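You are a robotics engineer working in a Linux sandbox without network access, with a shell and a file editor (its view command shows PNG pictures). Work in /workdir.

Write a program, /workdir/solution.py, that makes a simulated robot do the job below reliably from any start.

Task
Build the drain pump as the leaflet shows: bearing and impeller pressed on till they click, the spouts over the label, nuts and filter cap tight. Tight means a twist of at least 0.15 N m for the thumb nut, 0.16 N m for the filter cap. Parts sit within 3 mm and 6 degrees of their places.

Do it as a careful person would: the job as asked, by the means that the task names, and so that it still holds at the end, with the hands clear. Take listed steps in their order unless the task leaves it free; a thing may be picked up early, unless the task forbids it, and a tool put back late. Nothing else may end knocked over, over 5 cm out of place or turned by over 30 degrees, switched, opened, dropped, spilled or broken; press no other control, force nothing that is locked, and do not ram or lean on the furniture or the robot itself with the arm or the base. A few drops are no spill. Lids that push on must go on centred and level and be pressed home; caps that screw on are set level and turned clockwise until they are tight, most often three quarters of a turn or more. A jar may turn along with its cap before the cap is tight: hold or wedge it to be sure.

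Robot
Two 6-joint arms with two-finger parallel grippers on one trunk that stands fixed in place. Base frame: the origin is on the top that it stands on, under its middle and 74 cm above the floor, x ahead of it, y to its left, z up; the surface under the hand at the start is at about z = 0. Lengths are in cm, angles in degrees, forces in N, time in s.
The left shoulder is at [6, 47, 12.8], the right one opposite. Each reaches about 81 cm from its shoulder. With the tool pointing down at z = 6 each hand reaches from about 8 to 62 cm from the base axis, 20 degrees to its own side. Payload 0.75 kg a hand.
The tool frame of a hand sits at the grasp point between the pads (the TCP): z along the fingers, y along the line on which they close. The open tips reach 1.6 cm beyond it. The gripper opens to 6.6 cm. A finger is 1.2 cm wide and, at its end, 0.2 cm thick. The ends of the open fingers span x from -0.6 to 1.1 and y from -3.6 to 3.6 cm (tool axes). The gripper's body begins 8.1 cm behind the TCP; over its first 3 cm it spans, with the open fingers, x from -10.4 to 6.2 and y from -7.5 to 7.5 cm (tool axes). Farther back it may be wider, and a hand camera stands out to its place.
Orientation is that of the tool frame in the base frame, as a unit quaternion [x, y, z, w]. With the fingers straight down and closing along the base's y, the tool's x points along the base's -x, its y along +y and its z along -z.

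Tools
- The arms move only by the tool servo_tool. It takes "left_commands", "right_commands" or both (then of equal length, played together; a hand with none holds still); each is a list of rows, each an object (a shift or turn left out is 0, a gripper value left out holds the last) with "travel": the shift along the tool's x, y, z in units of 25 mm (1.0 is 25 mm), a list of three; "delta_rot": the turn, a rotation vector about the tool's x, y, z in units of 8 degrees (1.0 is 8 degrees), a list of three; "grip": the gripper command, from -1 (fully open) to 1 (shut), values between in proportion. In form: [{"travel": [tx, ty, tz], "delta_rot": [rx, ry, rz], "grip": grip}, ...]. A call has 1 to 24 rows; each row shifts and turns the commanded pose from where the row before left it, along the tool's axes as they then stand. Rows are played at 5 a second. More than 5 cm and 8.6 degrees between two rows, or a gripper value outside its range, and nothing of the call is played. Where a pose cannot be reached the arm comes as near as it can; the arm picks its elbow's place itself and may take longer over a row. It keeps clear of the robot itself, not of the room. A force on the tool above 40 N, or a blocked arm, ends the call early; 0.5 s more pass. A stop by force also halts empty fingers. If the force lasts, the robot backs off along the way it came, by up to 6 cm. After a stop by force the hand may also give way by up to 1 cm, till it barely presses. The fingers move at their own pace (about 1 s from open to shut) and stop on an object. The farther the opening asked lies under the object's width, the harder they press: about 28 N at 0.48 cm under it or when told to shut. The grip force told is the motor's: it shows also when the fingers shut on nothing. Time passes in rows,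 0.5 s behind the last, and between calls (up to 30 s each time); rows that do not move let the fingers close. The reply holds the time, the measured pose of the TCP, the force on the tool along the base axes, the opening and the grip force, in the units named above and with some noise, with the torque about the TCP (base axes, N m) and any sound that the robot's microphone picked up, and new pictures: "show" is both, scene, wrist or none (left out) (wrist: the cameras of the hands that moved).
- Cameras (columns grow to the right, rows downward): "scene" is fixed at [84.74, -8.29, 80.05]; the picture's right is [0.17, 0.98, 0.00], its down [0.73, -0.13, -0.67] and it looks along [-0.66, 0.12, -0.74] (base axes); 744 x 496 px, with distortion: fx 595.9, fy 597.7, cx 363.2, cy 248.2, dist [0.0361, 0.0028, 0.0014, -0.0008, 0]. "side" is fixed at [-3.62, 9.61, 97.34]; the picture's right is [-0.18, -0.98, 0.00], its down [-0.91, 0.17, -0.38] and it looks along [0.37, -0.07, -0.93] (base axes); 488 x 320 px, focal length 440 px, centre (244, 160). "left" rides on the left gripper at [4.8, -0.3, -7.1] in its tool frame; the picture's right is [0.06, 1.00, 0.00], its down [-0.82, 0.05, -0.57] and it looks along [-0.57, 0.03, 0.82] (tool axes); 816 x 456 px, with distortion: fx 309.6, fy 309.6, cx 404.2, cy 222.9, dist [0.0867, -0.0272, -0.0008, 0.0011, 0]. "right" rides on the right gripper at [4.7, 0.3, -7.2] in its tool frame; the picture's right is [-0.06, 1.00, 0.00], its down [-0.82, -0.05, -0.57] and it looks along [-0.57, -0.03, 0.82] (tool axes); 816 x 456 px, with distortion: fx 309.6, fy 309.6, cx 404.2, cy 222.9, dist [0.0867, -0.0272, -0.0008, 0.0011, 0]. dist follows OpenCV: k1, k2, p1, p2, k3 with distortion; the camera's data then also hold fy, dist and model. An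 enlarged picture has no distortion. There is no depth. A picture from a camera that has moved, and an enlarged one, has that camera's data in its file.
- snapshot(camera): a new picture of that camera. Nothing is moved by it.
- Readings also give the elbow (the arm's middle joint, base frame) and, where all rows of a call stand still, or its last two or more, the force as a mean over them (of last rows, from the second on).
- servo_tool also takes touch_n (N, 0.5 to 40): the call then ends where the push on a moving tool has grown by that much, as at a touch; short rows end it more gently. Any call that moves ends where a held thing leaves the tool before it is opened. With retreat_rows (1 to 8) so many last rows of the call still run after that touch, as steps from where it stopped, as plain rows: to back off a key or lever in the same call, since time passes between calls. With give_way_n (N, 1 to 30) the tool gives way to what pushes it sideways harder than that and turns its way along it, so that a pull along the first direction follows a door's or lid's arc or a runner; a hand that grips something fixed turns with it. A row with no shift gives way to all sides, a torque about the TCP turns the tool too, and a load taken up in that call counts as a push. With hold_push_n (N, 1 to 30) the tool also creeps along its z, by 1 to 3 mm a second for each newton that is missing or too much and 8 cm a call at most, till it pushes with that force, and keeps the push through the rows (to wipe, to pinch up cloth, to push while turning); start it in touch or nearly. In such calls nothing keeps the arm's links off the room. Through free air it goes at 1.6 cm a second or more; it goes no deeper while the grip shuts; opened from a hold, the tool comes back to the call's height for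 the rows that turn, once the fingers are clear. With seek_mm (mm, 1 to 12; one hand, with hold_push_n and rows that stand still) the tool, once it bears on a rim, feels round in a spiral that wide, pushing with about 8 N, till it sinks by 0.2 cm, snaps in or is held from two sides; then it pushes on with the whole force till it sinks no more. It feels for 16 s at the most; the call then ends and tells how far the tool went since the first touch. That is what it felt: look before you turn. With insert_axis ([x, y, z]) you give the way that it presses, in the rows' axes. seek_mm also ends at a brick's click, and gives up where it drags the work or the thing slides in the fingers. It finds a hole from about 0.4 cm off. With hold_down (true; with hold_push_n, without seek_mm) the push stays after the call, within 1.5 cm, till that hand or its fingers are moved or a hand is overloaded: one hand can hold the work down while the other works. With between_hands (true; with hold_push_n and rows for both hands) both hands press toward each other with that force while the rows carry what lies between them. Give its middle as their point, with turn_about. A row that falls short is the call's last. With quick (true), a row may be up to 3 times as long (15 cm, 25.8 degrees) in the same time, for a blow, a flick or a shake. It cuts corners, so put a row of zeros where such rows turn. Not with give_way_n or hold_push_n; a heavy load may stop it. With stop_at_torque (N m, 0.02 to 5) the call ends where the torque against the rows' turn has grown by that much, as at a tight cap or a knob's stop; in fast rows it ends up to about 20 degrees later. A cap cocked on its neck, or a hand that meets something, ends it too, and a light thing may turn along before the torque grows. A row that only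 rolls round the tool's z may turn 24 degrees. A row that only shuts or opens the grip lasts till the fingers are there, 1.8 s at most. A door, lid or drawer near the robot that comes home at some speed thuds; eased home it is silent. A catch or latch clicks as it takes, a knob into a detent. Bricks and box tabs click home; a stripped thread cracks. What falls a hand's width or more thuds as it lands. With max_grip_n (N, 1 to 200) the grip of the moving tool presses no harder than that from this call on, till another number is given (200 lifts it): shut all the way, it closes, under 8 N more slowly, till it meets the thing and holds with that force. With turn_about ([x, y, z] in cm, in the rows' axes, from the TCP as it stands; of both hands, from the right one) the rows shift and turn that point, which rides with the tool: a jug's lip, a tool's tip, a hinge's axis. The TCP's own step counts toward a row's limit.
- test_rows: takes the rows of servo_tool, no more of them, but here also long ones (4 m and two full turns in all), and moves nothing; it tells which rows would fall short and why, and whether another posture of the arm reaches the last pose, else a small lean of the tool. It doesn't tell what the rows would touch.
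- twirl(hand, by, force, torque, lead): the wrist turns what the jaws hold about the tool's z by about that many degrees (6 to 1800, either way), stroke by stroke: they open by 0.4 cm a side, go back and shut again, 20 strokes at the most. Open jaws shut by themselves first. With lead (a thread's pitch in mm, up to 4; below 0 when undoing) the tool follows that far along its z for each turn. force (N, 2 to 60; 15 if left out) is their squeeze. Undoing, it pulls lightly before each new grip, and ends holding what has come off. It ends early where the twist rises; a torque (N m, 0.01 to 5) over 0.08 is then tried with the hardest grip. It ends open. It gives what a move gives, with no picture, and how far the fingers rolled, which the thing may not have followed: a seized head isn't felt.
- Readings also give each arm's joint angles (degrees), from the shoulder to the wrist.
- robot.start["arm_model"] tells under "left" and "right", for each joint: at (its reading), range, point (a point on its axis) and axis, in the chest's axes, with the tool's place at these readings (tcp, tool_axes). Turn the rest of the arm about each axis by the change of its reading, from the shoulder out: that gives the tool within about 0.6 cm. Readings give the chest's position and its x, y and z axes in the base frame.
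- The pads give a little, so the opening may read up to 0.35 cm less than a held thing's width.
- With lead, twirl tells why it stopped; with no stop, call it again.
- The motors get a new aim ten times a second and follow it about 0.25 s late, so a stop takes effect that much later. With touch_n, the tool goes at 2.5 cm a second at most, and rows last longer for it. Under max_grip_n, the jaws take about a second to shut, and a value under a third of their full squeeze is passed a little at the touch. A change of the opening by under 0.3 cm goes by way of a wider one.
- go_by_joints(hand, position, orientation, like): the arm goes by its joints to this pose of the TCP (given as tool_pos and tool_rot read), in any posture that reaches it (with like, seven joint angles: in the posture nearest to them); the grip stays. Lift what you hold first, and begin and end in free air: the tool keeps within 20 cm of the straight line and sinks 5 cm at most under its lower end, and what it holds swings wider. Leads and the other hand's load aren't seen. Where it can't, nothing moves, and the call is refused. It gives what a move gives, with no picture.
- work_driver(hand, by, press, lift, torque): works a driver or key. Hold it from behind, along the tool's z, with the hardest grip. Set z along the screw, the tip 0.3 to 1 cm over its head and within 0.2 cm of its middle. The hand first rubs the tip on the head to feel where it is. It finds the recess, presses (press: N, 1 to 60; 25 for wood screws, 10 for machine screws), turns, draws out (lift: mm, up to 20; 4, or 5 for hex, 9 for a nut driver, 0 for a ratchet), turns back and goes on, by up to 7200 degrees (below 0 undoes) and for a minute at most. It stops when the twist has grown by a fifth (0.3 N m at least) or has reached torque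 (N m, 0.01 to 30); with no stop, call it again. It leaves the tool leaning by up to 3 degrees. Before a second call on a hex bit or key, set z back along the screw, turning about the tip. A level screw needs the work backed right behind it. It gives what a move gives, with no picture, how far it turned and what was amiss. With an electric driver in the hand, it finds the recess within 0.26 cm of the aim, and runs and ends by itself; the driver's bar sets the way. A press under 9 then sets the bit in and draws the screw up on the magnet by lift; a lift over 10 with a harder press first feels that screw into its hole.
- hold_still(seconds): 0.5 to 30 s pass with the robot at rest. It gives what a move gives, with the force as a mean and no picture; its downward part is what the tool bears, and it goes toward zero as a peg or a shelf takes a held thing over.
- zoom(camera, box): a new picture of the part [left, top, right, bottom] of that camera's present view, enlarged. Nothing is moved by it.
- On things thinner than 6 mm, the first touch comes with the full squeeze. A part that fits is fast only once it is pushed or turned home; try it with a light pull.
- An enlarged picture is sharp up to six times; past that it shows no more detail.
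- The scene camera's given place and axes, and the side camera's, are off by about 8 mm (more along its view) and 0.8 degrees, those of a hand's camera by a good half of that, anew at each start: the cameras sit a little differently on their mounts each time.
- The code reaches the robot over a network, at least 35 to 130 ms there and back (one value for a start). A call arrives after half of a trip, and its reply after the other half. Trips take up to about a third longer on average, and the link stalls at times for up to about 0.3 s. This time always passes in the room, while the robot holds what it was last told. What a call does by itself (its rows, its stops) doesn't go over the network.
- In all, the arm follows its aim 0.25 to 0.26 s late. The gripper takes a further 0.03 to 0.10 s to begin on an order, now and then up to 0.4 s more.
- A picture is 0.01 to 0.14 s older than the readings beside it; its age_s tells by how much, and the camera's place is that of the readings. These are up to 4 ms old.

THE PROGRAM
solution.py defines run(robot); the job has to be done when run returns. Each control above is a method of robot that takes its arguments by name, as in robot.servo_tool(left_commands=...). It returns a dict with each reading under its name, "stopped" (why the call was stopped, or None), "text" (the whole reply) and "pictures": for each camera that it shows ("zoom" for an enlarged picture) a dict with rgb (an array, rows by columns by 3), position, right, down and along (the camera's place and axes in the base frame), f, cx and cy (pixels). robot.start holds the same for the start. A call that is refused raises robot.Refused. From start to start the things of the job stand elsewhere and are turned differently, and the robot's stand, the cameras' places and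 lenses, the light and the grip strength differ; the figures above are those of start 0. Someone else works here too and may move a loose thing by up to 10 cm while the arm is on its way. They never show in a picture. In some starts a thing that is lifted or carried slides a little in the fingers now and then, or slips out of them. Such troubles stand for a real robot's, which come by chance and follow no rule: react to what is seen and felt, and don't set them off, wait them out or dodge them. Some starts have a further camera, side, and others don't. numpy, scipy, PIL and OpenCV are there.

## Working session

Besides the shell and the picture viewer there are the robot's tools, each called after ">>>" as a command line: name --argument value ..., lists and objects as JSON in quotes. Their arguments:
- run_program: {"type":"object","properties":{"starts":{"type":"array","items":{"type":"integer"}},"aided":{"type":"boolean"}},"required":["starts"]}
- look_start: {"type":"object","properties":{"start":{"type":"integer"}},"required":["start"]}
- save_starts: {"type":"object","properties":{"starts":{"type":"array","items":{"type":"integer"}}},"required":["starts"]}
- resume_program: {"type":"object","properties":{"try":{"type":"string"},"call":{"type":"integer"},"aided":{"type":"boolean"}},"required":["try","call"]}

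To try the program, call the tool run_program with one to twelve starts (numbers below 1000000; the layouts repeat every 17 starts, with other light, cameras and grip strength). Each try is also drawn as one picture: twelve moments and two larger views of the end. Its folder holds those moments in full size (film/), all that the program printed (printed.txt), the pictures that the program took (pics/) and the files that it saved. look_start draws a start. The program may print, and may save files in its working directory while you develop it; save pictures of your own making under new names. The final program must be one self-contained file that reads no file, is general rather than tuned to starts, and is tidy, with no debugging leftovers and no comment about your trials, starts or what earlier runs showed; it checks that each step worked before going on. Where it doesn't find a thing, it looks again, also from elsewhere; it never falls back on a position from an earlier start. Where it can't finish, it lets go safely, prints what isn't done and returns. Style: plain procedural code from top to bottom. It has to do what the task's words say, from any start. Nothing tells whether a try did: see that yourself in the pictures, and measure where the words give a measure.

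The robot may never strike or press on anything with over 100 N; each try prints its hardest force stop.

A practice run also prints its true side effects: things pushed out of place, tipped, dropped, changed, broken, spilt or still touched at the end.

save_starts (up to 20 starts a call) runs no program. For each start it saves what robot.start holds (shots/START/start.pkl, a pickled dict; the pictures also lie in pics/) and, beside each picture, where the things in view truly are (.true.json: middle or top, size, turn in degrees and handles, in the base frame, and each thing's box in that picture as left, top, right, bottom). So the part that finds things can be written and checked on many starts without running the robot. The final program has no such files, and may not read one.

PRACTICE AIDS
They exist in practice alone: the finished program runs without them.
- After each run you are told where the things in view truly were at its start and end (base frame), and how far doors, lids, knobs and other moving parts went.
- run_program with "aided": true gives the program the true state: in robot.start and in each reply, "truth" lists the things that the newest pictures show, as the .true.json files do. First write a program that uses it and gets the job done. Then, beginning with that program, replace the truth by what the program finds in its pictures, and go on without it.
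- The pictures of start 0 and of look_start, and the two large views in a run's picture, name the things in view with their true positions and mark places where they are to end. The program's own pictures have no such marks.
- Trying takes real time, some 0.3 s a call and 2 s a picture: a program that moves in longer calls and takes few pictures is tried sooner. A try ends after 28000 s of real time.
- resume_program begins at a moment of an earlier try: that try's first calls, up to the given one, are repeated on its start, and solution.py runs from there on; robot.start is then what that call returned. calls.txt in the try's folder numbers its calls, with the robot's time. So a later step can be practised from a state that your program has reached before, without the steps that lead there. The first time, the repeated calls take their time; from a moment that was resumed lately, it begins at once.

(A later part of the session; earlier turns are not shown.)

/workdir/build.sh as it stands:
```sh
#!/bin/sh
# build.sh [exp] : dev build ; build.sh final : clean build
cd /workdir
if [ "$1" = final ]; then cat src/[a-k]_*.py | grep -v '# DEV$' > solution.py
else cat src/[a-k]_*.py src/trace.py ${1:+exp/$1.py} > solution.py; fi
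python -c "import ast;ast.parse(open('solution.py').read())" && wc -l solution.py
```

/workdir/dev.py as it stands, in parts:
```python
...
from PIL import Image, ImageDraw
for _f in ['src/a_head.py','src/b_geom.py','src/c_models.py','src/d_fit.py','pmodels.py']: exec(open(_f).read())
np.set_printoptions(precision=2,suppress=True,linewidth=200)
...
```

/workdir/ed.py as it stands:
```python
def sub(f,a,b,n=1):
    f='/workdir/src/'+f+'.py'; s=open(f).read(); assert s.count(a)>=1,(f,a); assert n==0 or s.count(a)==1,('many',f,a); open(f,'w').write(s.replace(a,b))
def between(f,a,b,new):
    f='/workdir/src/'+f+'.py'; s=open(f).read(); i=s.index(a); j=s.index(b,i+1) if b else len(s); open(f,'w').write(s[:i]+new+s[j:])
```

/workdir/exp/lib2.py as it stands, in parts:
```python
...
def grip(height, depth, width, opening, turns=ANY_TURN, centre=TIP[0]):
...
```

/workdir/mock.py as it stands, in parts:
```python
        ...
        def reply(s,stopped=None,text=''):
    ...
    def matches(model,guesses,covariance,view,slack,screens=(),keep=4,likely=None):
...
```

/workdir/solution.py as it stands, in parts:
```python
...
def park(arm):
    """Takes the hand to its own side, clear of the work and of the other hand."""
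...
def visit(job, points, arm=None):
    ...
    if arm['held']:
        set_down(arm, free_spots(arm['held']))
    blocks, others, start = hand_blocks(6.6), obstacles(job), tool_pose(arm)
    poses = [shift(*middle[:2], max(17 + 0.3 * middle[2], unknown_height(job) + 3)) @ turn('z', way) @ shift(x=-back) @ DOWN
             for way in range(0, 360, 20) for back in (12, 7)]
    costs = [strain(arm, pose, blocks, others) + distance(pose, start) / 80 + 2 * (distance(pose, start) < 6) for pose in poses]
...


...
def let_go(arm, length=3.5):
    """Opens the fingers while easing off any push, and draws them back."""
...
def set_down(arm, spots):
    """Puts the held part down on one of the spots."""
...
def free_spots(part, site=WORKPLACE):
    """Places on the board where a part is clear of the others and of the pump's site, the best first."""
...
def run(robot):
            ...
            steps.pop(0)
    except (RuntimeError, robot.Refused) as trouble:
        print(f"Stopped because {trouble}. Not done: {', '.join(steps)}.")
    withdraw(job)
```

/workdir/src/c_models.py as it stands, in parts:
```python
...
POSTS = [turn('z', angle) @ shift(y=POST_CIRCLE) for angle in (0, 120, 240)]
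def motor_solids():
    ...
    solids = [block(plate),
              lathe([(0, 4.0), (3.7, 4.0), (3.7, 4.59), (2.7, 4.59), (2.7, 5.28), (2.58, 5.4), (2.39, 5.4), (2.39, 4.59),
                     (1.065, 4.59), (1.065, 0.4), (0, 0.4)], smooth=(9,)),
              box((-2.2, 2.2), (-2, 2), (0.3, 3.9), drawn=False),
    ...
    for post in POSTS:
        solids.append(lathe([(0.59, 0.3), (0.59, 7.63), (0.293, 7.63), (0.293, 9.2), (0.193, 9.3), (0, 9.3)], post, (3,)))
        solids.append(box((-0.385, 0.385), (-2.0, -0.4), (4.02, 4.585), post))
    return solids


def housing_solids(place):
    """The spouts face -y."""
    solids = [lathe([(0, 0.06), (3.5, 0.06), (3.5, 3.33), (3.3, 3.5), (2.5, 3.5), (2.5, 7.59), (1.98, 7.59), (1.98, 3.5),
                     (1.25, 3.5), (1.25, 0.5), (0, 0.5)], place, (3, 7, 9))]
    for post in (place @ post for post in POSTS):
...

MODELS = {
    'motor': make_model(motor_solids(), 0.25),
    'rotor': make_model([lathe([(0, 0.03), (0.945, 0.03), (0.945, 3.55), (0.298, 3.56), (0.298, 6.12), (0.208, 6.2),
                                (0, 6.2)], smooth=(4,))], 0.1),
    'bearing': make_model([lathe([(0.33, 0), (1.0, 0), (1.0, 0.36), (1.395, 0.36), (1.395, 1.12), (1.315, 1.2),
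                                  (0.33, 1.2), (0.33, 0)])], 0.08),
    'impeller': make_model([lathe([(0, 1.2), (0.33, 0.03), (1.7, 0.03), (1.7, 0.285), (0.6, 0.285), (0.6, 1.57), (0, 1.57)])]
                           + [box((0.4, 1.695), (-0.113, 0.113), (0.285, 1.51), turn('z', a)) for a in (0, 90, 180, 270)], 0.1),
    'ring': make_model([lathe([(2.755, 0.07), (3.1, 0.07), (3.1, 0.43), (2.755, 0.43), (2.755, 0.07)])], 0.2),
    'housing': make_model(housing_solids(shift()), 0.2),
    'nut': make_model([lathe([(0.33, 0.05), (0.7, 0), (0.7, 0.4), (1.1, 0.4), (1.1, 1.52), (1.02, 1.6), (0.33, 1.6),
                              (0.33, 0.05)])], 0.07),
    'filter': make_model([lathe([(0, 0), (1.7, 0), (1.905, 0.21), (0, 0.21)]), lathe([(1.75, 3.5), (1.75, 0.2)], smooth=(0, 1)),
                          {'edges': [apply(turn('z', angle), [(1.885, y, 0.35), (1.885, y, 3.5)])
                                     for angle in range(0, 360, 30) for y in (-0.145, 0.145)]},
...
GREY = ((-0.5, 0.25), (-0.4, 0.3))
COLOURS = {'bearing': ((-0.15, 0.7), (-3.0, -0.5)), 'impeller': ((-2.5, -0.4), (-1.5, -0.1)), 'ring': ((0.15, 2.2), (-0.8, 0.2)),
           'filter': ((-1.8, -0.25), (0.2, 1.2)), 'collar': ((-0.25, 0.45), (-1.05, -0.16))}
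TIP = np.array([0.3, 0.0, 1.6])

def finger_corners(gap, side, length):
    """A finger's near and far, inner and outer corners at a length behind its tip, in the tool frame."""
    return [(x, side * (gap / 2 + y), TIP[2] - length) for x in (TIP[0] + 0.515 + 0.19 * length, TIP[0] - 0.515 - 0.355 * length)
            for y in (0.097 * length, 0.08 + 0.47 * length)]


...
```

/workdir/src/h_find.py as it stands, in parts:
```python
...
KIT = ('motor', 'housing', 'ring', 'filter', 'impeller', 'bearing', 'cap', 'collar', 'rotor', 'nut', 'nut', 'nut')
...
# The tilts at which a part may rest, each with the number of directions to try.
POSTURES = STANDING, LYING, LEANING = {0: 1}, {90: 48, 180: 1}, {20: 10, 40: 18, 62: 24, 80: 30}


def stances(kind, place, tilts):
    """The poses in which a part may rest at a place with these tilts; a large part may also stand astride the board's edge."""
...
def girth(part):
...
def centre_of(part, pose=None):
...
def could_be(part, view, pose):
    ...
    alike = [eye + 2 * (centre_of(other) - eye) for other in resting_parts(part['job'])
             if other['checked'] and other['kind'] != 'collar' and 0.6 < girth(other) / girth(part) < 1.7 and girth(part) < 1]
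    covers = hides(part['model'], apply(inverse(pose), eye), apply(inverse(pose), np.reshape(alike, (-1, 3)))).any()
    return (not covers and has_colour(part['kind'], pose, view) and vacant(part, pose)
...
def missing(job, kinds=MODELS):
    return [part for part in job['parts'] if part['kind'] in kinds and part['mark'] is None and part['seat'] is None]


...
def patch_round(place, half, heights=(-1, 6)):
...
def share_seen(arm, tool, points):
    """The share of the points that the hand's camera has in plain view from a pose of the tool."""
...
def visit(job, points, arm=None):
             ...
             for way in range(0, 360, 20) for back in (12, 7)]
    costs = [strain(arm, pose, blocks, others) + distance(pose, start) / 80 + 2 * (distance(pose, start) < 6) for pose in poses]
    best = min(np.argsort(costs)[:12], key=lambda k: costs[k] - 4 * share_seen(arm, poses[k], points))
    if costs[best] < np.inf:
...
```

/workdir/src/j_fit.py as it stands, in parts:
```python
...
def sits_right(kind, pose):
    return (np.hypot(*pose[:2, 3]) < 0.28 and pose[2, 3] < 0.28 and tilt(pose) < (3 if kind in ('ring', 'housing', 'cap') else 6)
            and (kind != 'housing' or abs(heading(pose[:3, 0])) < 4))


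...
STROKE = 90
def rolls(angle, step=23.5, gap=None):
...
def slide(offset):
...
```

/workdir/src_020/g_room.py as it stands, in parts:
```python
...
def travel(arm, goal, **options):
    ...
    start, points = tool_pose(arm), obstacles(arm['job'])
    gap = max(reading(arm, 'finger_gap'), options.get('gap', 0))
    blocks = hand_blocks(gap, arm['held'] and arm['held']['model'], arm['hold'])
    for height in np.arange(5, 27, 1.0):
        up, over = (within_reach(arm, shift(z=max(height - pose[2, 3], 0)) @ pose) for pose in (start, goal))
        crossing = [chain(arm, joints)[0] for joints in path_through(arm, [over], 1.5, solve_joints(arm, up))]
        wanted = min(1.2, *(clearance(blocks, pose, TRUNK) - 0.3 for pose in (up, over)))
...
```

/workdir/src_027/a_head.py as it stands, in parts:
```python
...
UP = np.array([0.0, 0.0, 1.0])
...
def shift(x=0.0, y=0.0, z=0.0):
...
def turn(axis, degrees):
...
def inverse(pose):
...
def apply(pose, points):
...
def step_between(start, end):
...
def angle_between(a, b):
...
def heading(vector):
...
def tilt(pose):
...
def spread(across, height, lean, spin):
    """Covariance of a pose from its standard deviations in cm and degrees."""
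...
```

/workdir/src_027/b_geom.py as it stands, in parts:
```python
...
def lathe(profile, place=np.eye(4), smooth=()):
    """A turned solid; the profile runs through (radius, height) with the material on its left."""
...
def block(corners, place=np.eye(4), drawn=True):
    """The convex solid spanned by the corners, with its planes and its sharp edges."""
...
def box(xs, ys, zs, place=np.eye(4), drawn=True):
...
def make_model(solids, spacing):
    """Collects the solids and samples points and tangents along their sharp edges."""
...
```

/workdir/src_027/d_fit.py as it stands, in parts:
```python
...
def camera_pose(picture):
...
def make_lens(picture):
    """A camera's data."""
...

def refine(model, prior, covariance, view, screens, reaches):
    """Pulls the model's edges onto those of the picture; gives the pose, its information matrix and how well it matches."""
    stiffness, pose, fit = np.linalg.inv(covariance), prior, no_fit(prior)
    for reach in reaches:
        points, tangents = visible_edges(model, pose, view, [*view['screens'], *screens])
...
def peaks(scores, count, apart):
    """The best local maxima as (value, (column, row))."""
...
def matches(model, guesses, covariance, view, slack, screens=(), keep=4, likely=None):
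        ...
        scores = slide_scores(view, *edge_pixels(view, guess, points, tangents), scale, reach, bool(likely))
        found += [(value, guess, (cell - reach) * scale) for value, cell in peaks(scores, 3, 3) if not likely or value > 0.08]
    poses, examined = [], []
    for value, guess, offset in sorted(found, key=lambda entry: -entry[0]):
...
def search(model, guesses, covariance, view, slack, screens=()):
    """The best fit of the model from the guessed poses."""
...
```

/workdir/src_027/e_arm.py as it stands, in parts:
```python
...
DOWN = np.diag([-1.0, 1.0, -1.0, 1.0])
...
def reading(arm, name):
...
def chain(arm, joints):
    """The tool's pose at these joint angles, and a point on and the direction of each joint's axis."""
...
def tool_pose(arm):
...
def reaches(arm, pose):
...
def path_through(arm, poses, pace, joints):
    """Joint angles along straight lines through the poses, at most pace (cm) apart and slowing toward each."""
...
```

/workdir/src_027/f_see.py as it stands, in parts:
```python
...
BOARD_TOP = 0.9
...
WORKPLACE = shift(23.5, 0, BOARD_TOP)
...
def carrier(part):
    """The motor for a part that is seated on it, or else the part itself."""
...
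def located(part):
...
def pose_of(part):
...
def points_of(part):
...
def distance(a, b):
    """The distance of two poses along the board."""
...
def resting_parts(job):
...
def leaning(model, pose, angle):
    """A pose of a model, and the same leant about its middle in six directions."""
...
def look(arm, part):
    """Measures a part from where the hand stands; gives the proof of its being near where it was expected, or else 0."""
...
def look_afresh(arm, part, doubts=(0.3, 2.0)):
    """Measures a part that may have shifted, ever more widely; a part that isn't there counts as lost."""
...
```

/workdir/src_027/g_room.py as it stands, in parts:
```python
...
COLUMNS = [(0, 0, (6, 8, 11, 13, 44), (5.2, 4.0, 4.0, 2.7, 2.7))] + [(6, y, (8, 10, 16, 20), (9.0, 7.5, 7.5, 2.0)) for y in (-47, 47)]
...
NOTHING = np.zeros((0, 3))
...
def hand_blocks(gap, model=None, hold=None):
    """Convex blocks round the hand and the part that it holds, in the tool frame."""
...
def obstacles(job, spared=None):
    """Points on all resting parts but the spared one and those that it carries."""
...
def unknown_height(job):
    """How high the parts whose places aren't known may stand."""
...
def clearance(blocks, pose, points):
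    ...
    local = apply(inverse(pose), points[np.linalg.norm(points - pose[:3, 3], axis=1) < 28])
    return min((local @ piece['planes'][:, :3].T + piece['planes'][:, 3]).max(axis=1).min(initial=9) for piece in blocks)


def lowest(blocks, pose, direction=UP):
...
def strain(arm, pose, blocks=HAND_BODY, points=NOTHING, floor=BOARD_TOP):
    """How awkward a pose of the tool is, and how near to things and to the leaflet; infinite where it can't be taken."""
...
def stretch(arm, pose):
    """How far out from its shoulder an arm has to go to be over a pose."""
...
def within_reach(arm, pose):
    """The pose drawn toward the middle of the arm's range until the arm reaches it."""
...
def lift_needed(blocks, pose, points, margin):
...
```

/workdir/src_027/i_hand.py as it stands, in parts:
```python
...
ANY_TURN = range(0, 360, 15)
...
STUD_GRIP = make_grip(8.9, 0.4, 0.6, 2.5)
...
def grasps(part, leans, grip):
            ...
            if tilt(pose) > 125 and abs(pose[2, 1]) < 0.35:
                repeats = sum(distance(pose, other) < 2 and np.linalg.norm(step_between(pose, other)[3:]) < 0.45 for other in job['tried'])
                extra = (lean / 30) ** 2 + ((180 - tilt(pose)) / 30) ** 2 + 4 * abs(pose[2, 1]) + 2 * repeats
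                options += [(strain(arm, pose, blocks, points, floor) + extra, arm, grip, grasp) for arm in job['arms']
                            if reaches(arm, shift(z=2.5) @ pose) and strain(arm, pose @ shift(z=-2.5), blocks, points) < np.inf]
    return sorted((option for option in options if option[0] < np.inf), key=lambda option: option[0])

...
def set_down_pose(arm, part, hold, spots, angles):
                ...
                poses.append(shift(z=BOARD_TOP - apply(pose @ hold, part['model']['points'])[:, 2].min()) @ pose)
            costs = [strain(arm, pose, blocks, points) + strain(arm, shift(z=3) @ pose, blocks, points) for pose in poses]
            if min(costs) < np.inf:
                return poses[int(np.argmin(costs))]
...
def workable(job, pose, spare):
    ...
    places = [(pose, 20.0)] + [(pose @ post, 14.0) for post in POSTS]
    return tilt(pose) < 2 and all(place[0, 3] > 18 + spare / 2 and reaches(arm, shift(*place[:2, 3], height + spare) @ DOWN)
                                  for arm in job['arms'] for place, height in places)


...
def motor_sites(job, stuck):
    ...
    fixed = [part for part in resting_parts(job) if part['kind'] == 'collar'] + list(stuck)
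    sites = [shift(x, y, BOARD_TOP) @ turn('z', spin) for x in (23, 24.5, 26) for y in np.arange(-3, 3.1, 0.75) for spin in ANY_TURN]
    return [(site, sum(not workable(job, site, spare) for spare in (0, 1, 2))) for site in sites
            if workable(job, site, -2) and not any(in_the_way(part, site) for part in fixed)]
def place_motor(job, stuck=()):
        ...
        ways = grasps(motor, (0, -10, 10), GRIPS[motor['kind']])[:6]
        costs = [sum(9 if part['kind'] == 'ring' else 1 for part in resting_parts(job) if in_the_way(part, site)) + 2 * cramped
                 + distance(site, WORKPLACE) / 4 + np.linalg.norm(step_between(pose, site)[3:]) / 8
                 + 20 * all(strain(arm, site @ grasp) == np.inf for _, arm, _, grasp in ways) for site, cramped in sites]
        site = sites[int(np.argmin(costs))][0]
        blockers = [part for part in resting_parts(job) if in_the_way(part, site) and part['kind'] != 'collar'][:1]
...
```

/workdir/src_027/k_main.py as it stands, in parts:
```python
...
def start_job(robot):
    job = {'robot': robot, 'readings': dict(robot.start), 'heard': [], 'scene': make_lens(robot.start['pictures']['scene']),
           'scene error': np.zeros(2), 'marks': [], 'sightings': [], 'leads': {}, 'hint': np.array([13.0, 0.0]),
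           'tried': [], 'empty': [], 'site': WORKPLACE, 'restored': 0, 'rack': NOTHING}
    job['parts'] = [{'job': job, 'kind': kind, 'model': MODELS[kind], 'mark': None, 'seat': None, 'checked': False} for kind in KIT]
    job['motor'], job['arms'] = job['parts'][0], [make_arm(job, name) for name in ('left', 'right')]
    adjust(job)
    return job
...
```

```bash
cd /workdir; cp -r src src_028a; ./build.sh; python mock.py 4 9 6,nut,6,5,20 > /tmp/before.txt 2>&1; cat > /tmp/e4.py <<'EOF'
from ed import *
R = {
'b_geom': {
 92: '''                ends = [(r * np.cos(angle), r * np.sin(angle), h) for r, h in ((r0, z0), (r1, z1))]
                a, b = apply(solid['place'], ends)''',
 100: '''    """The model's edge points and tangents (its own frame) that the view shows past the screens (model, pose)."""''',
},
'c_models': {
 (13, 14): '''              lathe([(0, 4.0), (3.7, 4.0), (3.7, 4.59), (2.7, 4.59), (2.7, 5.28), (2.58, 5.4), (2.39, 5.4),
                     (2.39, 4.59), (1.065, 4.59), (1.065, 0.4), (0, 0.4)], smooth=(9,)),''',
 19: '''        solids.append(lathe([(0.59, 0.3), (0.59, 7.63), (0.293, 7.63), (0.293, 9.2), (0.193, 9.3), (0, 9.3)],
                            post, (3,)))''',
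 (26, 27): '''    solids = [lathe([(0, 0.06), (3.5, 0.06), (3.5, 3.33), (3.3, 3.5), (2.5, 3.5), (2.5, 7.59), (1.98, 7.59),
                     (1.98, 3.5), (1.25, 3.5), (1.25, 0.5), (0, 0.5)], place, (3, 7, 9))]''',
 (45, 46): '''    'impeller': make_model([lathe([(0, 1.2), (0.33, 0.03), (1.7, 0.03), (1.7, 0.285), (0.6, 0.285), (0.6, 1.57),
                                   (0, 1.57)])]
                           + [box((0.4, 1.695), (-0.113, 0.113), (0.285, 1.51), turn('z', angle))
                              for angle in (0, 90, 180, 270)], 0.1),''',
 51: '''    'filter': make_model([lathe([(0, 0), (1.7, 0), (1.905, 0.21), (0, 0.21)]),
                          lathe([(1.75, 3.5), (1.75, 0.2)], smooth=(0, 1)),''',
 (65, 66): '''COLOURS = {'bearing': ((-0.15, 0.7), (-3.0, -0.5)), 'impeller': ((-2.5, -0.4), (-1.5, -0.1)),
           'ring': ((0.15, 2.2), (-0.8, 0.2)), 'filter': ((-1.8, -0.25), (0.2, 1.2)),
           'collar': ((-0.25, 0.45), (-1.05, -0.16))}''',
 (72, 73): '''    return [(x, side * (gap / 2 + y), TIP[2] - length)
            for x in (TIP[0] + 0.515 + 0.19 * length, TIP[0] - 0.515 - 0.355 * length)
            for y in (0.097 * length, 0.08 + 0.47 * length)]''',
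 (89, 91): '''        finger = finger_corners(gap - 0.08, side, -0.06) + finger_corners(gap, side, 7.5)
        knuckle = [(x, side * (gap / 2 + y), z)
                   for x, z in ((1.5, -2.0), (2.6, -3.6), (2.6, -7.5), (-2, -7.5)) for y in (0.5, 5)]
        solids += [block(finger, shift(x=0.03), drawn=False), block(knuckle, drawn=False)]''',
},
'd_fit': {
 (11, 12): '''    return {'pose': camera_pose(picture), 'f': float(picture['f']), 'size': np.array(np.shape(picture['rgb'])[1::-1]),
            'centre': np.array([picture['cx'], picture['cy']]) - 0.5,''',
 79: '''    """How surely matched edge points show a thing: crowded ones count as one, and all directions must match."""''',
 82: '''    by_direction = np.linalg.solve(weighted @ normals + np.eye(2), weighted * matched @ normals)
    weakest = np.linalg.eigvals(by_direction).real.min()''',
 91: '''    """Pulls the model's edges onto the picture's; gives the pose, its information matrix and how well it matches."""''',
 132: '''    """How well (in hundredths) the edge at each pixel of the reduced picture agrees with each of 12 directions."""''',
 185: '''    width = np.ptp(model['points'], axis=0)[:2].mean()
    scale = int(np.clip(round(per_cm * width ** 0.5 / (32 if slack < 4 else 20)), 1, 8))''',
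 194: '''        found += [(value, guess, (cell - reach) * scale) for value, cell in peaks(scores, 3, 3)
                  if not likely or value > 0.08]''',
 199: '''        rivals = [(apart, other) for place, other in examined if (apart := np.linalg.norm(pixel - place) / per_cm) < 1]''',
},
'e_arm': {
 14: '''    for line in reply['text'].splitlines():
        if line.startswith('heard'):
            job['heard'] += [word.strip(',;') for word in line.split()]''',
 (94, 95): '''        row = {'travel': (step[:3] / pieces / 2.5).tolist(), 'delta_rot': (np.degrees(step[3:]) / pieces / 8).tolist()}
        rows += [dict(row) for _ in range(pieces)]''',
 159: '''    """Turns waist and elbow, the finest joints, until lowering the shoulder would land a tool's point on the target."""''',
},
'f_see': {
 27: '''    part['mark'] = {'kind': part['kind'], 'pose': pose, 'doubt': doubt, 'level': level, 'column': None}
    part['seat'] = None''',
 111: '''    seen = inverse(view['pose']) @ fit['pose']
    job['sightings'].append((arm, view['joints'], mark, seen, axes.T @ information @ axes))''',
 176: '''    return [part for part in job['parts']
            if located(part) and all(arm['held'] is not carrier(part) for arm in job['arms'])]''',
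 214: '''    """Measures a part from where the hand stands; gives the proof of its being about where it was expected, or 0."""''',
 232: '''        fits = [search(model, leaning(model, pose, 4) if unsure else [pose], covariance, view, 0.8, screens)
                for pose in rivals]''',
 239: '''    moved = distance(fit['pose'], mark['pose']) > slack or tilt(inverse(mark['pose']) @ fit['pose']) > 20
    if mark['column'] is None or moved:''',
},
'g_room': {
 (4, 6): '''COLUMNS = [(0, 0, (6, 8, 11, 13, 44), (5.2, 4.0, 4.0, 2.7, 2.7)),
           (6, -47, (8, 10, 16, 20), (9.0, 7.5, 7.5, 2.0)),
           (6, 47, (8, 10, 16, 20), (9.0, 7.5, 7.5, 2.0))]
TRUNK = np.array([apply(shift(x, y) @ turn('z', angle), (np.interp(z, heights, radii), 0, z))
                  for x, y, heights, radii in COLUMNS
                  for angle in range(0, 360, 15) for z in range(0, heights[-1] + 1, 2)])''',
 37: '''    return min((local @ piece['planes'][:, :3].T + piece['planes'][:, 3]).max(axis=1).min(initial=9)
               for piece in blocks)''',
 45: '''    """How awkward a pose of the tool is, and how near to things and the leaflet; infinite if it can't be taken."""''',
 (93, 95): '''    gap = max(reading(arm, 'finger_gap'), options.get('gap', 0))
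    blocks = hand_blocks(gap, arm['held'] and arm['held']['model'], arm['hold'])
    fine, coarse = ([start] + [chain(arm, angles)[0] for angles in path_through(arm, [goal], step, joints)]
                    for step in (1.0, pace))
    floor = max(unknown_height(arm['job']) + 2, 0 if arm['held'] else BOARD_TOP + 5)''',
 (97, 98): '''    lifts = [max(lift_needed(blocks, pose, points, margin), floor - lowest(blocks, pose)) for pose in fine]
    tops = np.array([start[:3, 3], goal[:3, 3]] + [pose[:3, 3] + UP * lift for pose, lift in zip(fine, lifts)])''',
 102: '''        height = heights.max(initial=min(start[2, 3], goal[2, 3]) if arm['held'] else pose[2, 3])
        arc.append(within_reach(arm, shift(z=height - pose[2, 3]) @ pose))''',
},
'h_find': {
 12: '''    """The poses in which a part may rest at a place with these tilts; a large one may be astride the board's edge."""''',
 (34, 36): '''    """Whether a part could rest at a pose: short of the leaflet, not in or under another, nor where grips were empty.

    Much smaller parts don't count, since it may have pushed them aside; nor do unsure ones against a close look.''',
 43: '''        apart = np.linalg.norm(middle - centre_of(other))
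        near = other is not part['job']['motor'] and apart < 0.9 * (girth(part) + girth(other))''',
 61: '''    """Whether a view may show a part at a pose: its colour is there, the place is open, and no other is mistaken."""''',
 64: '''             if other['checked'] and other['kind'] != 'collar'
             and 0.6 < girth(other) / girth(part) < 1.7 and girth(part) < 1]''',
 90: '''    """Likely fits of a part within slack (cm) of a place; a tipped one is fitted again, more finely, where it shows."""''',
 (92, 93): '''    covariance, keep = (spread(5, 0.3, 2, 5), 5) if tilts is STANDING else (spread(5, 0.5, 10, 10), 20)
    fits, middles = matches(model, stances(kind, place, tilts), covariance, view, slack, (), keep, likely), []''',
 96: '''        elsewhere = all(np.linalg.norm(middle - other) > 2 * girth(part) for other in middles)
        if fit['proof'] > 0.2 and len(middles) < 3 and elsewhere:''',
 (146, 147): '''    spot = shift(*middle)
    free = [arm for arm in job['arms'] if not arm['held'] and stretch(arm, spot) < 65]
    arm = arm or min(free or job['arms'], key=lambda arm: stretch(arm, spot) + 0.2 * distance(tool_pose(arm), spot))''',
 152: '''    height = max(17 + 0.3 * middle[2], unknown_height(job) + 3)
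    poses = [shift(*middle[:2], height) @ turn('z', way) @ shift(x=-back) @ DOWN''',
 154: '''    costs = [strain(arm, pose, blocks, others) + distance(pose, start) / 80 + 2 * (distance(pose, start) < 6)
             for pose in poses]''',
 186: '''        enough = 0.4 if other is part else 0.85
        if other['seat'] is None and share_seen(arm, tool_pose(arm), points_of(other)) > enough:''',
 216: '''    """Looks for the missing parts in enlarged pictures of the fixed camera, and learns how far that camera is off."""''',
 234: '''    """Looks for the missing parts with a hand's camera, at the first place and all others in view; gives the rest."""''',
 236: '''    shown = [True] + [share_seen(arm, tool_pose(arm), patch_round(place, 5, [1])) > 0.85 for place in places[1:]]''',
},
'i_hand': {
 33: '''    from_tips = shift(-TIP[0], 0, grip['depth'] - TIP[2])
    return shift(z=grip['height']) @ turn('z', spin) @ DOWN @ turn('y', lean) @ from_tips''',
 46: '''                repeats = sum(distance(pose, other) < 2 and np.linalg.norm(step_between(pose, other)[3:]) < 0.45
                              for other in job['tried'])''',
 49: '''                            if reaches(arm, shift(z=2.5) @ pose)
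                            and strain(arm, pose @ shift(z=-2.5), blocks, points) < np.inf]''',
 58: '''    """Brings a point of the tool just over where it is at the mouth, a pose of the tool; gives that place's height.''',
 142: '''    """The tool's pose that best puts a held part on one of the spots, tilted by the first angle that allows it."""''',
 151: '''            costs = [strain(arm, pose, blocks, points) + strain(arm, shift(z=3) @ pose, blocks, points)
                     for pose in poses]''',
 191: '''    """Tries to put a part on one of the spots, as nearly upright as it can; tells whether there is a way."""''',
 (209, 210): '''    return tilt(pose) < 2 and all(
        place[0, 3] > 18 + spare / 2 and reaches(arm, shift(*place[:2, 3], height + spare) @ DOWN)
        for arm in job['arms'] for place, height in places)''',
 223: '''    """The poses at which the motor could be worked on, clear of collar and stuck parts, and how cramped each is."""''',
 225: '''    sites = [shift(x, y, BOARD_TOP) @ turn('z', spin)
             for x in (23, 24.5, 26) for y in np.arange(-3, 3.1, 0.75) for spin in ANY_TURN]''',
 231: '''    """Stands the motor level where both arms reach it, clear of the stuck parts, after moving others off that site."""''',
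 237: '''            sites = [(site, cramped) for site, cramped in sites
                     if distance(site, pose) > 2 or angle_between(site[:3, 0], pose[:3, 0]) > 10]''',
 (243, 245): '''        costs = [sum(9 if part['kind'] == 'ring' else 1 for part in resting_parts(job) if in_the_way(part, site))
                 + 2 * cramped + distance(site, WORKPLACE) / 4 + np.linalg.norm(step_between(pose, site)[3:]) / 8
                 + 20 * all(strain(arm, site @ grasp) == np.inf for _, arm, _, grasp in ways)
                 for site, cramped in sites]''',
 251: '''            sites = [(other, cramped) for other, cramped in sites
                     if other is not site and not any(in_the_way(part, other) for part in blockers)]''',
 255: '''    """Whether the pump can be lifted: by its spigot until the ring is on, by its neck once a nut holds the housing."""''',
 263: '''    awkward = distance(pose, job['site']) > limit and not workable(job, pose, 0)
    return job['restored'] < 5 and (tilt(pose) > 3 or awkward)''',
 (273, 276): '''    way = shift(*(job['site'] - pose_of(motor))[:2, 3])
    blocks, points = hand_blocks(STUD_GRIP['opening']), obstacles(job)
    poses = [pose_of(motor) @ post @ grasp_pose(STUD_GRIP, spin, 0) for post in POSTS for spin in ANY_TURN]
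    options = [(strain(arm, pose, blocks, points) + strain(arm, shift(z=2) @ way @ pose) + distance(pose, job['site']),
                arm, pose) for arm in job['arms'] for pose in poses]
    cost, arm, pose = min(options, key=lambda option: option[0])''',
},
'j_fit': {
 64: '''        swayed = tilt(inverse(hold) @ arm['hold']) > 12
        if not look_afresh(arm, motor) or distance(pose_of(motor), before) > 1 or swayed:''',
 (117, 118): '''    return (np.hypot(*pose[:2, 3]) < 0.28 and pose[2, 3] < 0.28
            and tilt(pose) < (3 if kind in ('ring', 'housing', 'cap') else 6)
            and (kind != 'housing' or abs(heading(pose[:3, 0])) < 4))''',
 233: '''    """Turns on in short steps while pressing the pump down, and lists their twists; tells whether the grip held."""''',
 (250, 251): '''    forth, back = rolls(STROKE, gap=0), rolls(-STROKE, gap=thread['opening'])
    return forth[:2] + slide((0, 0, press)) + forth[2:] + 2 * slide((0, 0, -press / 2)) + back''',
 255: '''    """Sets the open fingers round a nut or the cap, if that is still in its place; tells whether they got there."""''',
 266: '''    """Turns a nut or the cap down by rise, in clockwise strokes about a tool's pose; tells whether it came tight."""''',
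 278: '''        aside = (inverse(tool_pose(arm)) @ pose_of(part) @ seen)[:2, 3] - TIP[:2] / 2
        offset = np.r_[aside, height - np.clip(height, -0.4, 0.1)]''',
},
'k_main': {
 (4, 7): '''    job = {'robot': robot, 'readings': dict(robot.start), 'heard': [],
           'scene': make_lens(robot.start['pictures']['scene']), 'scene error': np.zeros(2),
           'marks': [], 'sightings': [], 'leads': {}, 'hint': np.array([13.0, 0.0]),
           'tried': [], 'empty': [], 'site': WORKPLACE, 'restored': 0, 'rack': NOTHING}
    job['parts'] = [{'job': job, 'kind': kind, 'model': MODELS[kind], 'mark': None, 'seat': None, 'checked': False}
                    for kind in KIT]''',
},
}
for f, edits in R.items():
    L = open('src/%s.py' % f).read().split('\n')
    for k in sorted(edits, key=lambda k: -(k if isinstance(k, int) else k[0])):
        a, b = (k, k) if isinstance(k, int) else k
        L[a - 1:b] = edits[k].split('\n')
    open('src/%s.py' % f, 'w').write('\n'.join(L))
EOF
PYTHONPATH=. python /tmp/e4.py; for f in src/[a-k]_*.py; do awk -v f=$(basename $f .py) 'length>120 && !/# DEV$/ {print f":"NR":"$0}' $f; done; ./build.sh; python mock.py 4 9 6,nut,6,5,20 > /tmp/after.txt 2>&1; cat /tmp/before.txt /tmp/after.txt | cut -c1-200; diff -r src_028a src | grep '^[<]' | awk 'length<=122'
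```

```text
2155 solution.py
2204 solution.py
4  calls 498 t 718 cpu 25 visits 11 reloc ['nut', 'motor'] drags 0 hits {('motor', None): (6, 137, -0.1), ('housing', 'nut'): (51, 222, -0.3)}
9  calls 499 t 695 cpu 23 visits 10 reloc ['nut', 'motor'] drags 0 hits {('motor', None): (6, 143, -0.1), ('housing', 'nut'): (19, 377, -0.2)}
6 nut 6 5 20 calls 601 t 819 cpu 27 visits 18 reloc ['housing', 'motor', 'impeller', 'filter'] drags 1 hits {('housing', 'nut'): (8, 386, -0.3)}
4  calls 498 t 718 cpu 19 visits 11 reloc ['nut', 'motor'] drags 0 hits {('motor', None): (6, 137, -0.1), ('housing', 'nut'): (51, 222, -0.3)}
9  calls 499 t 695 cpu 23 visits 10 reloc ['nut', 'motor'] drags 0 hits {('motor', None): (6, 143, -0.1), ('housing', 'nut'): (19, 377, -0.2)}
6 nut 6 5 20 calls 601 t 819 cpu 29 visits 18 reloc ['housing', 'motor', 'impeller', 'filter'] drags 1 hits {('housing', 'nut'): (8, 386, -0.3)}
<                      (1.065, 4.59), (1.065, 0.4), (0, 0.4)], smooth=(9,)),
<                      (1.25, 3.5), (1.25, 0.5), (0, 0.5)], place, (3, 7, 9))]
<            'filter': ((-1.8, -0.25), (0.2, 1.2)), 'collar': ((-0.25, 0.45), (-1.05, -0.16))}
<                              for y in (0.5, 5)], drawn=False))
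<             'size': np.array(np.shape(picture['rgb'])[1::-1]),
<                  for _ in range(pieces)]
<     tops = np.array([start[:3, 3], goal[:3, 3]] + [
<     covariance = spread(5, 0.3, 2, 5) if tilts is STANDING else spread(5, 0.5, 10, 10)
<                      key=lambda arm: stretch(arm, shift(*middle)) + 0.2 * distance(tool_pose(arm), shift(*middle)))
<                                   for arm in job['arms'] for place, height in places)
<                  + distance(site, WORKPLACE) / 4 + np.linalg.norm(step_between(pose, site)[3:]) / 8
<                             arm, pose) for arm in job['arms'] for pose in poses), key=lambda option: option[0])
<     forth = rolls(STROKE, gap=0)
<            'scene error': np.zeros(2), 'marks': [], 'sightings': [], 'leads': {}, 'hint': np.array([13.0, 0.0]),
```

```bash
cd /workdir; cat > /tmp/e5.py <<'EOF'
from ed import *
sub('k_main', '''            set_down(arm, free_spots(arm['held']))
        park(arm)''', '''            set_down(arm, free_spots(arm['held']))
        elif reading(arm, 'gripper_force') > 5:
            let_go(arm)
        park(arm)''')
sub('k_main', "except (RuntimeError, robot.Refused) as trouble:", "except Exception as trouble:")
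sub('k_main', '''print(f"Stopped because {trouble}. Not done: {', '.join(steps)}.")''', '''print(f"Stopped: {trouble}. Not done: {', '.join(steps)}.")''')
EOF
PYTHONPATH=. python /tmp/e5.py; ./build.sh final; cat > lint.py <<'EOF'
import ast, builtins, re, collections
src = open('solution.py').read(); tree = ast.parse(src)
loads = collections.Counter(n.id for n in ast.walk(tree) if isinstance(n, ast.Name) and isinstance(n.ctx, ast.Load))
top = set()
for n in tree.body:
    if isinstance(n, ast.FunctionDef): names = [n.name]
    elif isinstance(n, ast.Assign): names = [x.id for t in n.targets for x in ast.walk(t) if isinstance(x, ast.Name)]
    elif isinstance(n, (ast.Import, ast.ImportFrom)): names = [a.asname or a.name for a in n.names]
    else: continue
    for x in names:
        if x in top: print('twice', x)
        top.add(x)
        if not loads[x] and x != 'run': print('unused', x)
calls = collections.defaultdict(list)
for c in ast.walk(tree):
    if isinstance(c, ast.Call) and isinstance(c.func, ast.Name): calls[c.func.id].append(c)
for n in tree.body:
    if isinstance(n, ast.FunctionDef):
        st = {x.id for x in ast.walk(n) if isinstance(x, ast.Name) and isinstance(x.ctx, ast.Store)} | {a.arg for x in ast.walk(n) if isinstance(x, ast.arguments) for a in x.args + x.kwonlyargs + [y for y in (x.vararg, x.kwarg) if y]}
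        ld = {x.id for x in ast.walk(n) if isinstance(x, ast.Name) and isinstance(x.ctx, ast.Load)}
        for x in st - ld - {'_'}: print('unused local', n.name, x)
        for x in ld - st - top - set(dir(builtins)): print('UNDEFINED', n.name, x)
        for x in st & top: print('shadows', n.name, x)
        args = [a.arg for a in n.args.args]; nd = len(n.args.defaults)
        for k, a in enumerate(args[len(args) - nd:], len(args) - nd):
            if calls[n.name] and not any(len(c.args) > k or any(isinstance(y, ast.Starred) for y in c.args) or any(kw.arg in (a, None) for kw in c.keywords) for c in calls[n.name]): print('default never overridden', n.name, a)
L = src.split('\n')
for i, l in enumerate(L):
    if l != l.rstrip(): print('trailing', i + 1)
    if re.match(r'def |# -----', l) and i > 2 and not L[i-2].startswith('# ---') and (L[i-1] or L[i-2] or not L[i-3]): print('blank lines', i + 1, l[:40])
keys = collections.Counter(re.findall(r"'([a-z ]+)'", src))
print([k for k, v in keys.items() if v == 1])
EOF
python lint.py; grep -n "#" solution.py | cut -c1-160; tail -30 solution.py
```

```text
2105 solution.py
unused LEANING
shadows refine reaches
default never overridden trim tries
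UNDEFINED run trouble
['position', 'down', 'along', 'cx', 'cy', 's edges onto the picture', 'text', 'snapshot', 'axis', 'chest position', 'point', 'xyz', ' errors and the landmarks', 'gap', 's pose in the part', 'the pump is out of reach', 'snap', 'pop', 'force', ' height over the motor', 'left']
17:# ---------------------------------------------------------------- poses
91:# ---------------------------------------------------------------- solids and their visible edges
204:# ---------------------------------------------------------------- the parts of the kit
270:# The ranges of log(red / green) and log(blue / green); parts that aren't listed are grey.
305:# ---------------------------------------------------------------- fitting models to pictures
540:# ---------------------------------------------------------------- the arms
727:# ---------------------------------------------------------------- measuring parts and calibrating the arms on them
1011:# ---------------------------------------------------------------- keeping clear of things
1013:# The robot's pole and the bases of its arms, each as x, y, heights and the radii at those heights.
1140:# ---------------------------------------------------------------- finding the parts
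1143:# The least proof that may be a part; the dark rotor shows poorly in the hand's shadow.
1146:# The tilts at which a part may rest, each with the number of directions to try.
1422:# ---------------------------------------------------------------- picking parts up and putting them down
1448:# The tilts at which a part is put down: standing if the hand can do that, or else on its side or on its head.
1729:# ---------------------------------------------------------------- fitting parts to the pump
1731:# The height of each part over the motor's foot where it first meets the pump, and where it comes to rest.
1858:    # From above, the rim of the neck is easily taken for that of the filter, so the filter's depth goes by feel.
1911:# ---------------------------------------------------------------- screwing the nuts and the cap down
1913:# The fingertips' height over the motor's foot, the opening between strokes, the thread's pitch,
1914:# and the part's height and twist (N m) when it is tight.
1918:# With strokes of a quarter turn, each grip centres the part in the direction that the last one left free.
2036:# ---------------------------------------------------------------- the job
        if still_holds(arm):
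            set_down(arm, free_spots(arm['held']))
        elif reading(arm, 'gripper_force') > 5:
            let_go(arm)
        park(arm)


def run(robot):
    job = start_job(robot)
    steps = ['motor', 'rotor', 'bearing', 'impeller', 'ring', 'housing', 'nut', 'nut', 'nut', 'filter', 'cap']
    motor, posts = job['motor'], list(POSTS)
    try:
        survey(job)
        while steps:
            kind = steps[0]
            site = next_post(job, posts) if kind == 'nut' else shift()
            if kind == 'motor':
                place_motor(job)
                match_arms(job)
            elif kind in THREADS:
                fasten(job, kind, site)
            else:
                fit_part(job, kind, site)
            if kind == 'housing':
                motor.update(kind='pump', model=MODELS['pump'])
                job['parts'] = [part for part in job['parts'] if part['seat'] is None]
            steps.pop(0)
    except Exception as trouble:
        print(f"Stopped: {trouble}. Not done: {', '.join(steps)}.")
    withdraw(job)
```

```bash
cd /workdir; diff src_028a/d_fit.py src/d_fit.py | grep -v '"""' ; diff src_028a/h_find.py src/h_find.py | grep -v '"""'; diff src_028a/f_see.py src/f_see.py | grep -v '"""'
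```

```text
11,12c11,12
<     return {'pose': camera_pose(picture), 'f': float(picture['f']), 'centre': np.array([picture['cx'], picture['cy']]) - 0.5,
<             'size': np.array(np.shape(picture['rgb'])[1::-1]),
---
>     return {'pose': camera_pose(picture), 'f': float(picture['f']), 'size': np.array(np.shape(picture['rgb'])[1::-1]),
>             'centre': np.array([picture['cx'], picture['cy']]) - 0.5,
79c79
---
82c82,83
<     weakest = np.linalg.eigvals(np.linalg.solve(weighted @ normals + np.eye(2), weighted * matched @ normals)).real.min()
---
>     by_direction = np.linalg.solve(weighted @ normals + np.eye(2), weighted * matched @ normals)
>     weakest = np.linalg.eigvals(by_direction).real.min()
91c92
---
132c133
---
185c186,187
<     scale = int(np.clip(round(per_cm * np.ptp(model['points'], axis=0)[:2].mean() ** 0.5 / (32 if slack < 4 else 20)), 1, 8))
---
>     width = np.ptp(model['points'], axis=0)[:2].mean()
>     scale = int(np.clip(round(per_cm * width ** 0.5 / (32 if slack < 4 else 20)), 1, 8))
194c196,197
<         found += [(value, guess, (cell - reach) * scale) for value, cell in peaks(scores, 3, 3) if not likely or value > 0.08]
---
>         found += [(value, guess, (cell - reach) * scale) for value, cell in peaks(scores, 3, 3)
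>                   if not likely or value > 0.08]
199c202
<         rivals = [(np.linalg.norm(pixel - place) / per_cm, other) for place, other in examined if np.linalg.norm(pixel - place) < per_cm]
---
>         rivals = [(apart, other) for place, other in examined if (apart := np.linalg.norm(pixel - place) / per_cm) < 1]
12c12
---
34c34
---
36c36
<     Much smaller parts don't count, since it may have pushed them aside; nor, after a close look, do those not yet made sure of.
---
>     Much smaller parts don't count, since it may have pushed them aside; nor do unsure ones against a close look.
43c43,44
<         near = other is not part['job']['motor'] and np.linalg.norm(middle - centre_of(other)) < 0.9 * (girth(part) + girth(other))
---
>         apart = np.linalg.norm(middle - centre_of(other))
>         near = other is not part['job']['motor'] and apart < 0.9 * (girth(part) + girth(other))
61c62
---
64c65,66
<              if other['checked'] and other['kind'] != 'collar' and 0.6 < girth(other) / girth(part) < 1.7 and girth(part) < 1]
---
>              if other['checked'] and other['kind'] != 'collar'
>              and 0.6 < girth(other) / girth(part) < 1.7 and girth(part) < 1]
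90c92
---
92,93c94,95
<     covariance = spread(5, 0.3, 2, 5) if tilts is STANDING else spread(5, 0.5, 10, 10)
<     fits, middles = matches(model, stances(kind, place, tilts), covariance, view, slack, (), 5 if tilts is STANDING else 20, likely), []
---
>     covariance, keep = (spread(5, 0.3, 2, 5), 5) if tilts is STANDING else (spread(5, 0.5, 10, 10), 20)
>     fits, middles = matches(model, stances(kind, place, tilts), covariance, view, slack, (), keep, likely), []
96c98,99
<         if fit['proof'] > 0.2 and len(middles) < 3 and all(np.linalg.norm(middle - other) > 2 * girth(part) for other in middles):
---
>         elsewhere = all(np.linalg.norm(middle - other) > 2 * girth(part) for other in middles)
>         if fit['proof'] > 0.2 and len(middles) < 3 and elsewhere:
146,147c149,151
<     arm = arm or min([arm for arm in job['arms'] if not arm['held'] and stretch(arm, shift(*middle)) < 65] or job['arms'],
<                      key=lambda arm: stretch(arm, shift(*middle)) + 0.2 * distance(tool_pose(arm), shift(*middle)))
---
>     spot = shift(*middle)
>     free = [arm for arm in job['arms'] if not arm['held'] and stretch(arm, spot) < 65]
>     arm = arm or min(free or job['arms'], key=lambda arm: stretch(arm, spot) + 0.2 * distance(tool_pose(arm), spot))
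152c156,157
<     poses = [shift(*middle[:2], max(17 + 0.3 * middle[2], unknown_height(job) + 3)) @ turn('z', way) @ shift(x=-back) @ DOWN
---
>     height = max(17 + 0.3 * middle[2], unknown_height(job) + 3)
>     poses = [shift(*middle[:2], height) @ turn('z', way) @ shift(x=-back) @ DOWN
154c159,160
<     costs = [strain(arm, pose, blocks, others) + distance(pose, start) / 80 + 2 * (distance(pose, start) < 6) for pose in poses]
---
>     costs = [strain(arm, pose, blocks, others) + distance(pose, start) / 80 + 2 * (distance(pose, start) < 6)
>              for pose in poses]
186c192,193
<         if other['seat'] is None and share_seen(arm, tool_pose(arm), points_of(other)) > (0.4 if other is part else 0.85):
---
>         enough = 0.4 if other is part else 0.85
>         if other['seat'] is None and share_seen(arm, tool_pose(arm), points_of(other)) > enough:
216c223
---
234c241
---
236c243
<     shown = [k == 0 or share_seen(arm, tool_pose(arm), patch_round(place, 5, [1])) > 0.85 for k, place in enumerate(places)]
---
>     shown = [True] + [share_seen(arm, tool_pose(arm), patch_round(place, 5, [1])) > 0.85 for place in places[1:]]
27c27,28
<     part['mark'], part['seat'] = {'kind': part['kind'], 'pose': pose, 'doubt': doubt, 'level': level, 'column': None}, None
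---
>     part['mark'] = {'kind': part['kind'], 'pose': pose, 'doubt': doubt, 'level': level, 'column': None}
>     part['seat'] = None
111c112,113
<     job['sightings'].append((arm, view['joints'], mark, inverse(view['pose']) @ fit['pose'], axes.T @ information @ axes))
---
>     seen = inverse(view['pose']) @ fit['pose']
>     job['sightings'].append((arm, view['joints'], mark, seen, axes.T @ information @ axes))
176c178,179
<     return [part for part in job['parts'] if located(part) and all(arm['held'] is not carrier(part) for arm in job['arms'])]
---
>     return [part for part in job['parts']
>             if located(part) and all(arm['held'] is not carrier(part) for arm in job['arms'])]
214c217
---
232c235,236
<         fits = [search(model, leaning(model, pose, 4)[:7 if unsure else 1], covariance, view, 0.8, screens) for pose in rivals]
---
>         fits = [search(model, leaning(model, pose, 4) if unsure else [pose], covariance, view, 0.8, screens)
>                 for pose in rivals]
239c243,244
<     if mark['column'] is None or distance(fit['pose'], mark['pose']) > slack or tilt(inverse(mark['pose']) @ fit['pose']) > 20:
---
>     moved = distance(fit['pose'], mark['pose']) > slack or tilt(inverse(mark['pose']) @ fit['pose']) > 20
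>     if mark['column'] is None or moved:
```

```bash
cd /workdir; cat > /tmp/e6.py <<'EOF'
from ed import *
sub('h_find', "POSTURES = STANDING, LYING, LEANING = {0: 1}, {90: 48, 180: 1}, {20: 10, 40: 18, 62: 24, 80: 30}", "STANDING, LYING, LEANING = {0: 1}, {90: 48, 180: 1}, {20: 10, 40: 18, 62: 24, 80: 30}\nPOSTURES = (STANDING, LYING, LEANING)")
sub('d_fit', "def refine(model, prior, covariance, view, screens, reaches):", "def refine(model, prior, covariance, view, screens, stages):")
sub('d_fit', "for reach in reaches:", "for reach in stages:")
sub('k_main', '''            steps.pop(0)
''', '''            steps.pop(0)
        print('The pump is built.')
''')
EOF
PYTHONPATH=. python /tmp/e6.py; ./build.sh final; python lint.py; ./build.sh; rm -rf src_028a; cp -r src src_029; df -h /workdir | tail -1
```

```text
2107 solution.py
default never overridden trim tries
UNDEFINED run trouble
['position', 'down', 'along', 'cx', 'cy', 's edges onto the picture', 'text', 'snapshot', 'axis', 'chest position', 'point', 'xyz', ' errors and the landmarks', 'gap', 's pose in the part', 'the pump is out of reach', 'snap', 'pop', 'force', ' height over the motor', 'left']
2208 solution.py
/dev/vda        252G  9.9G   72G  13% /
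```

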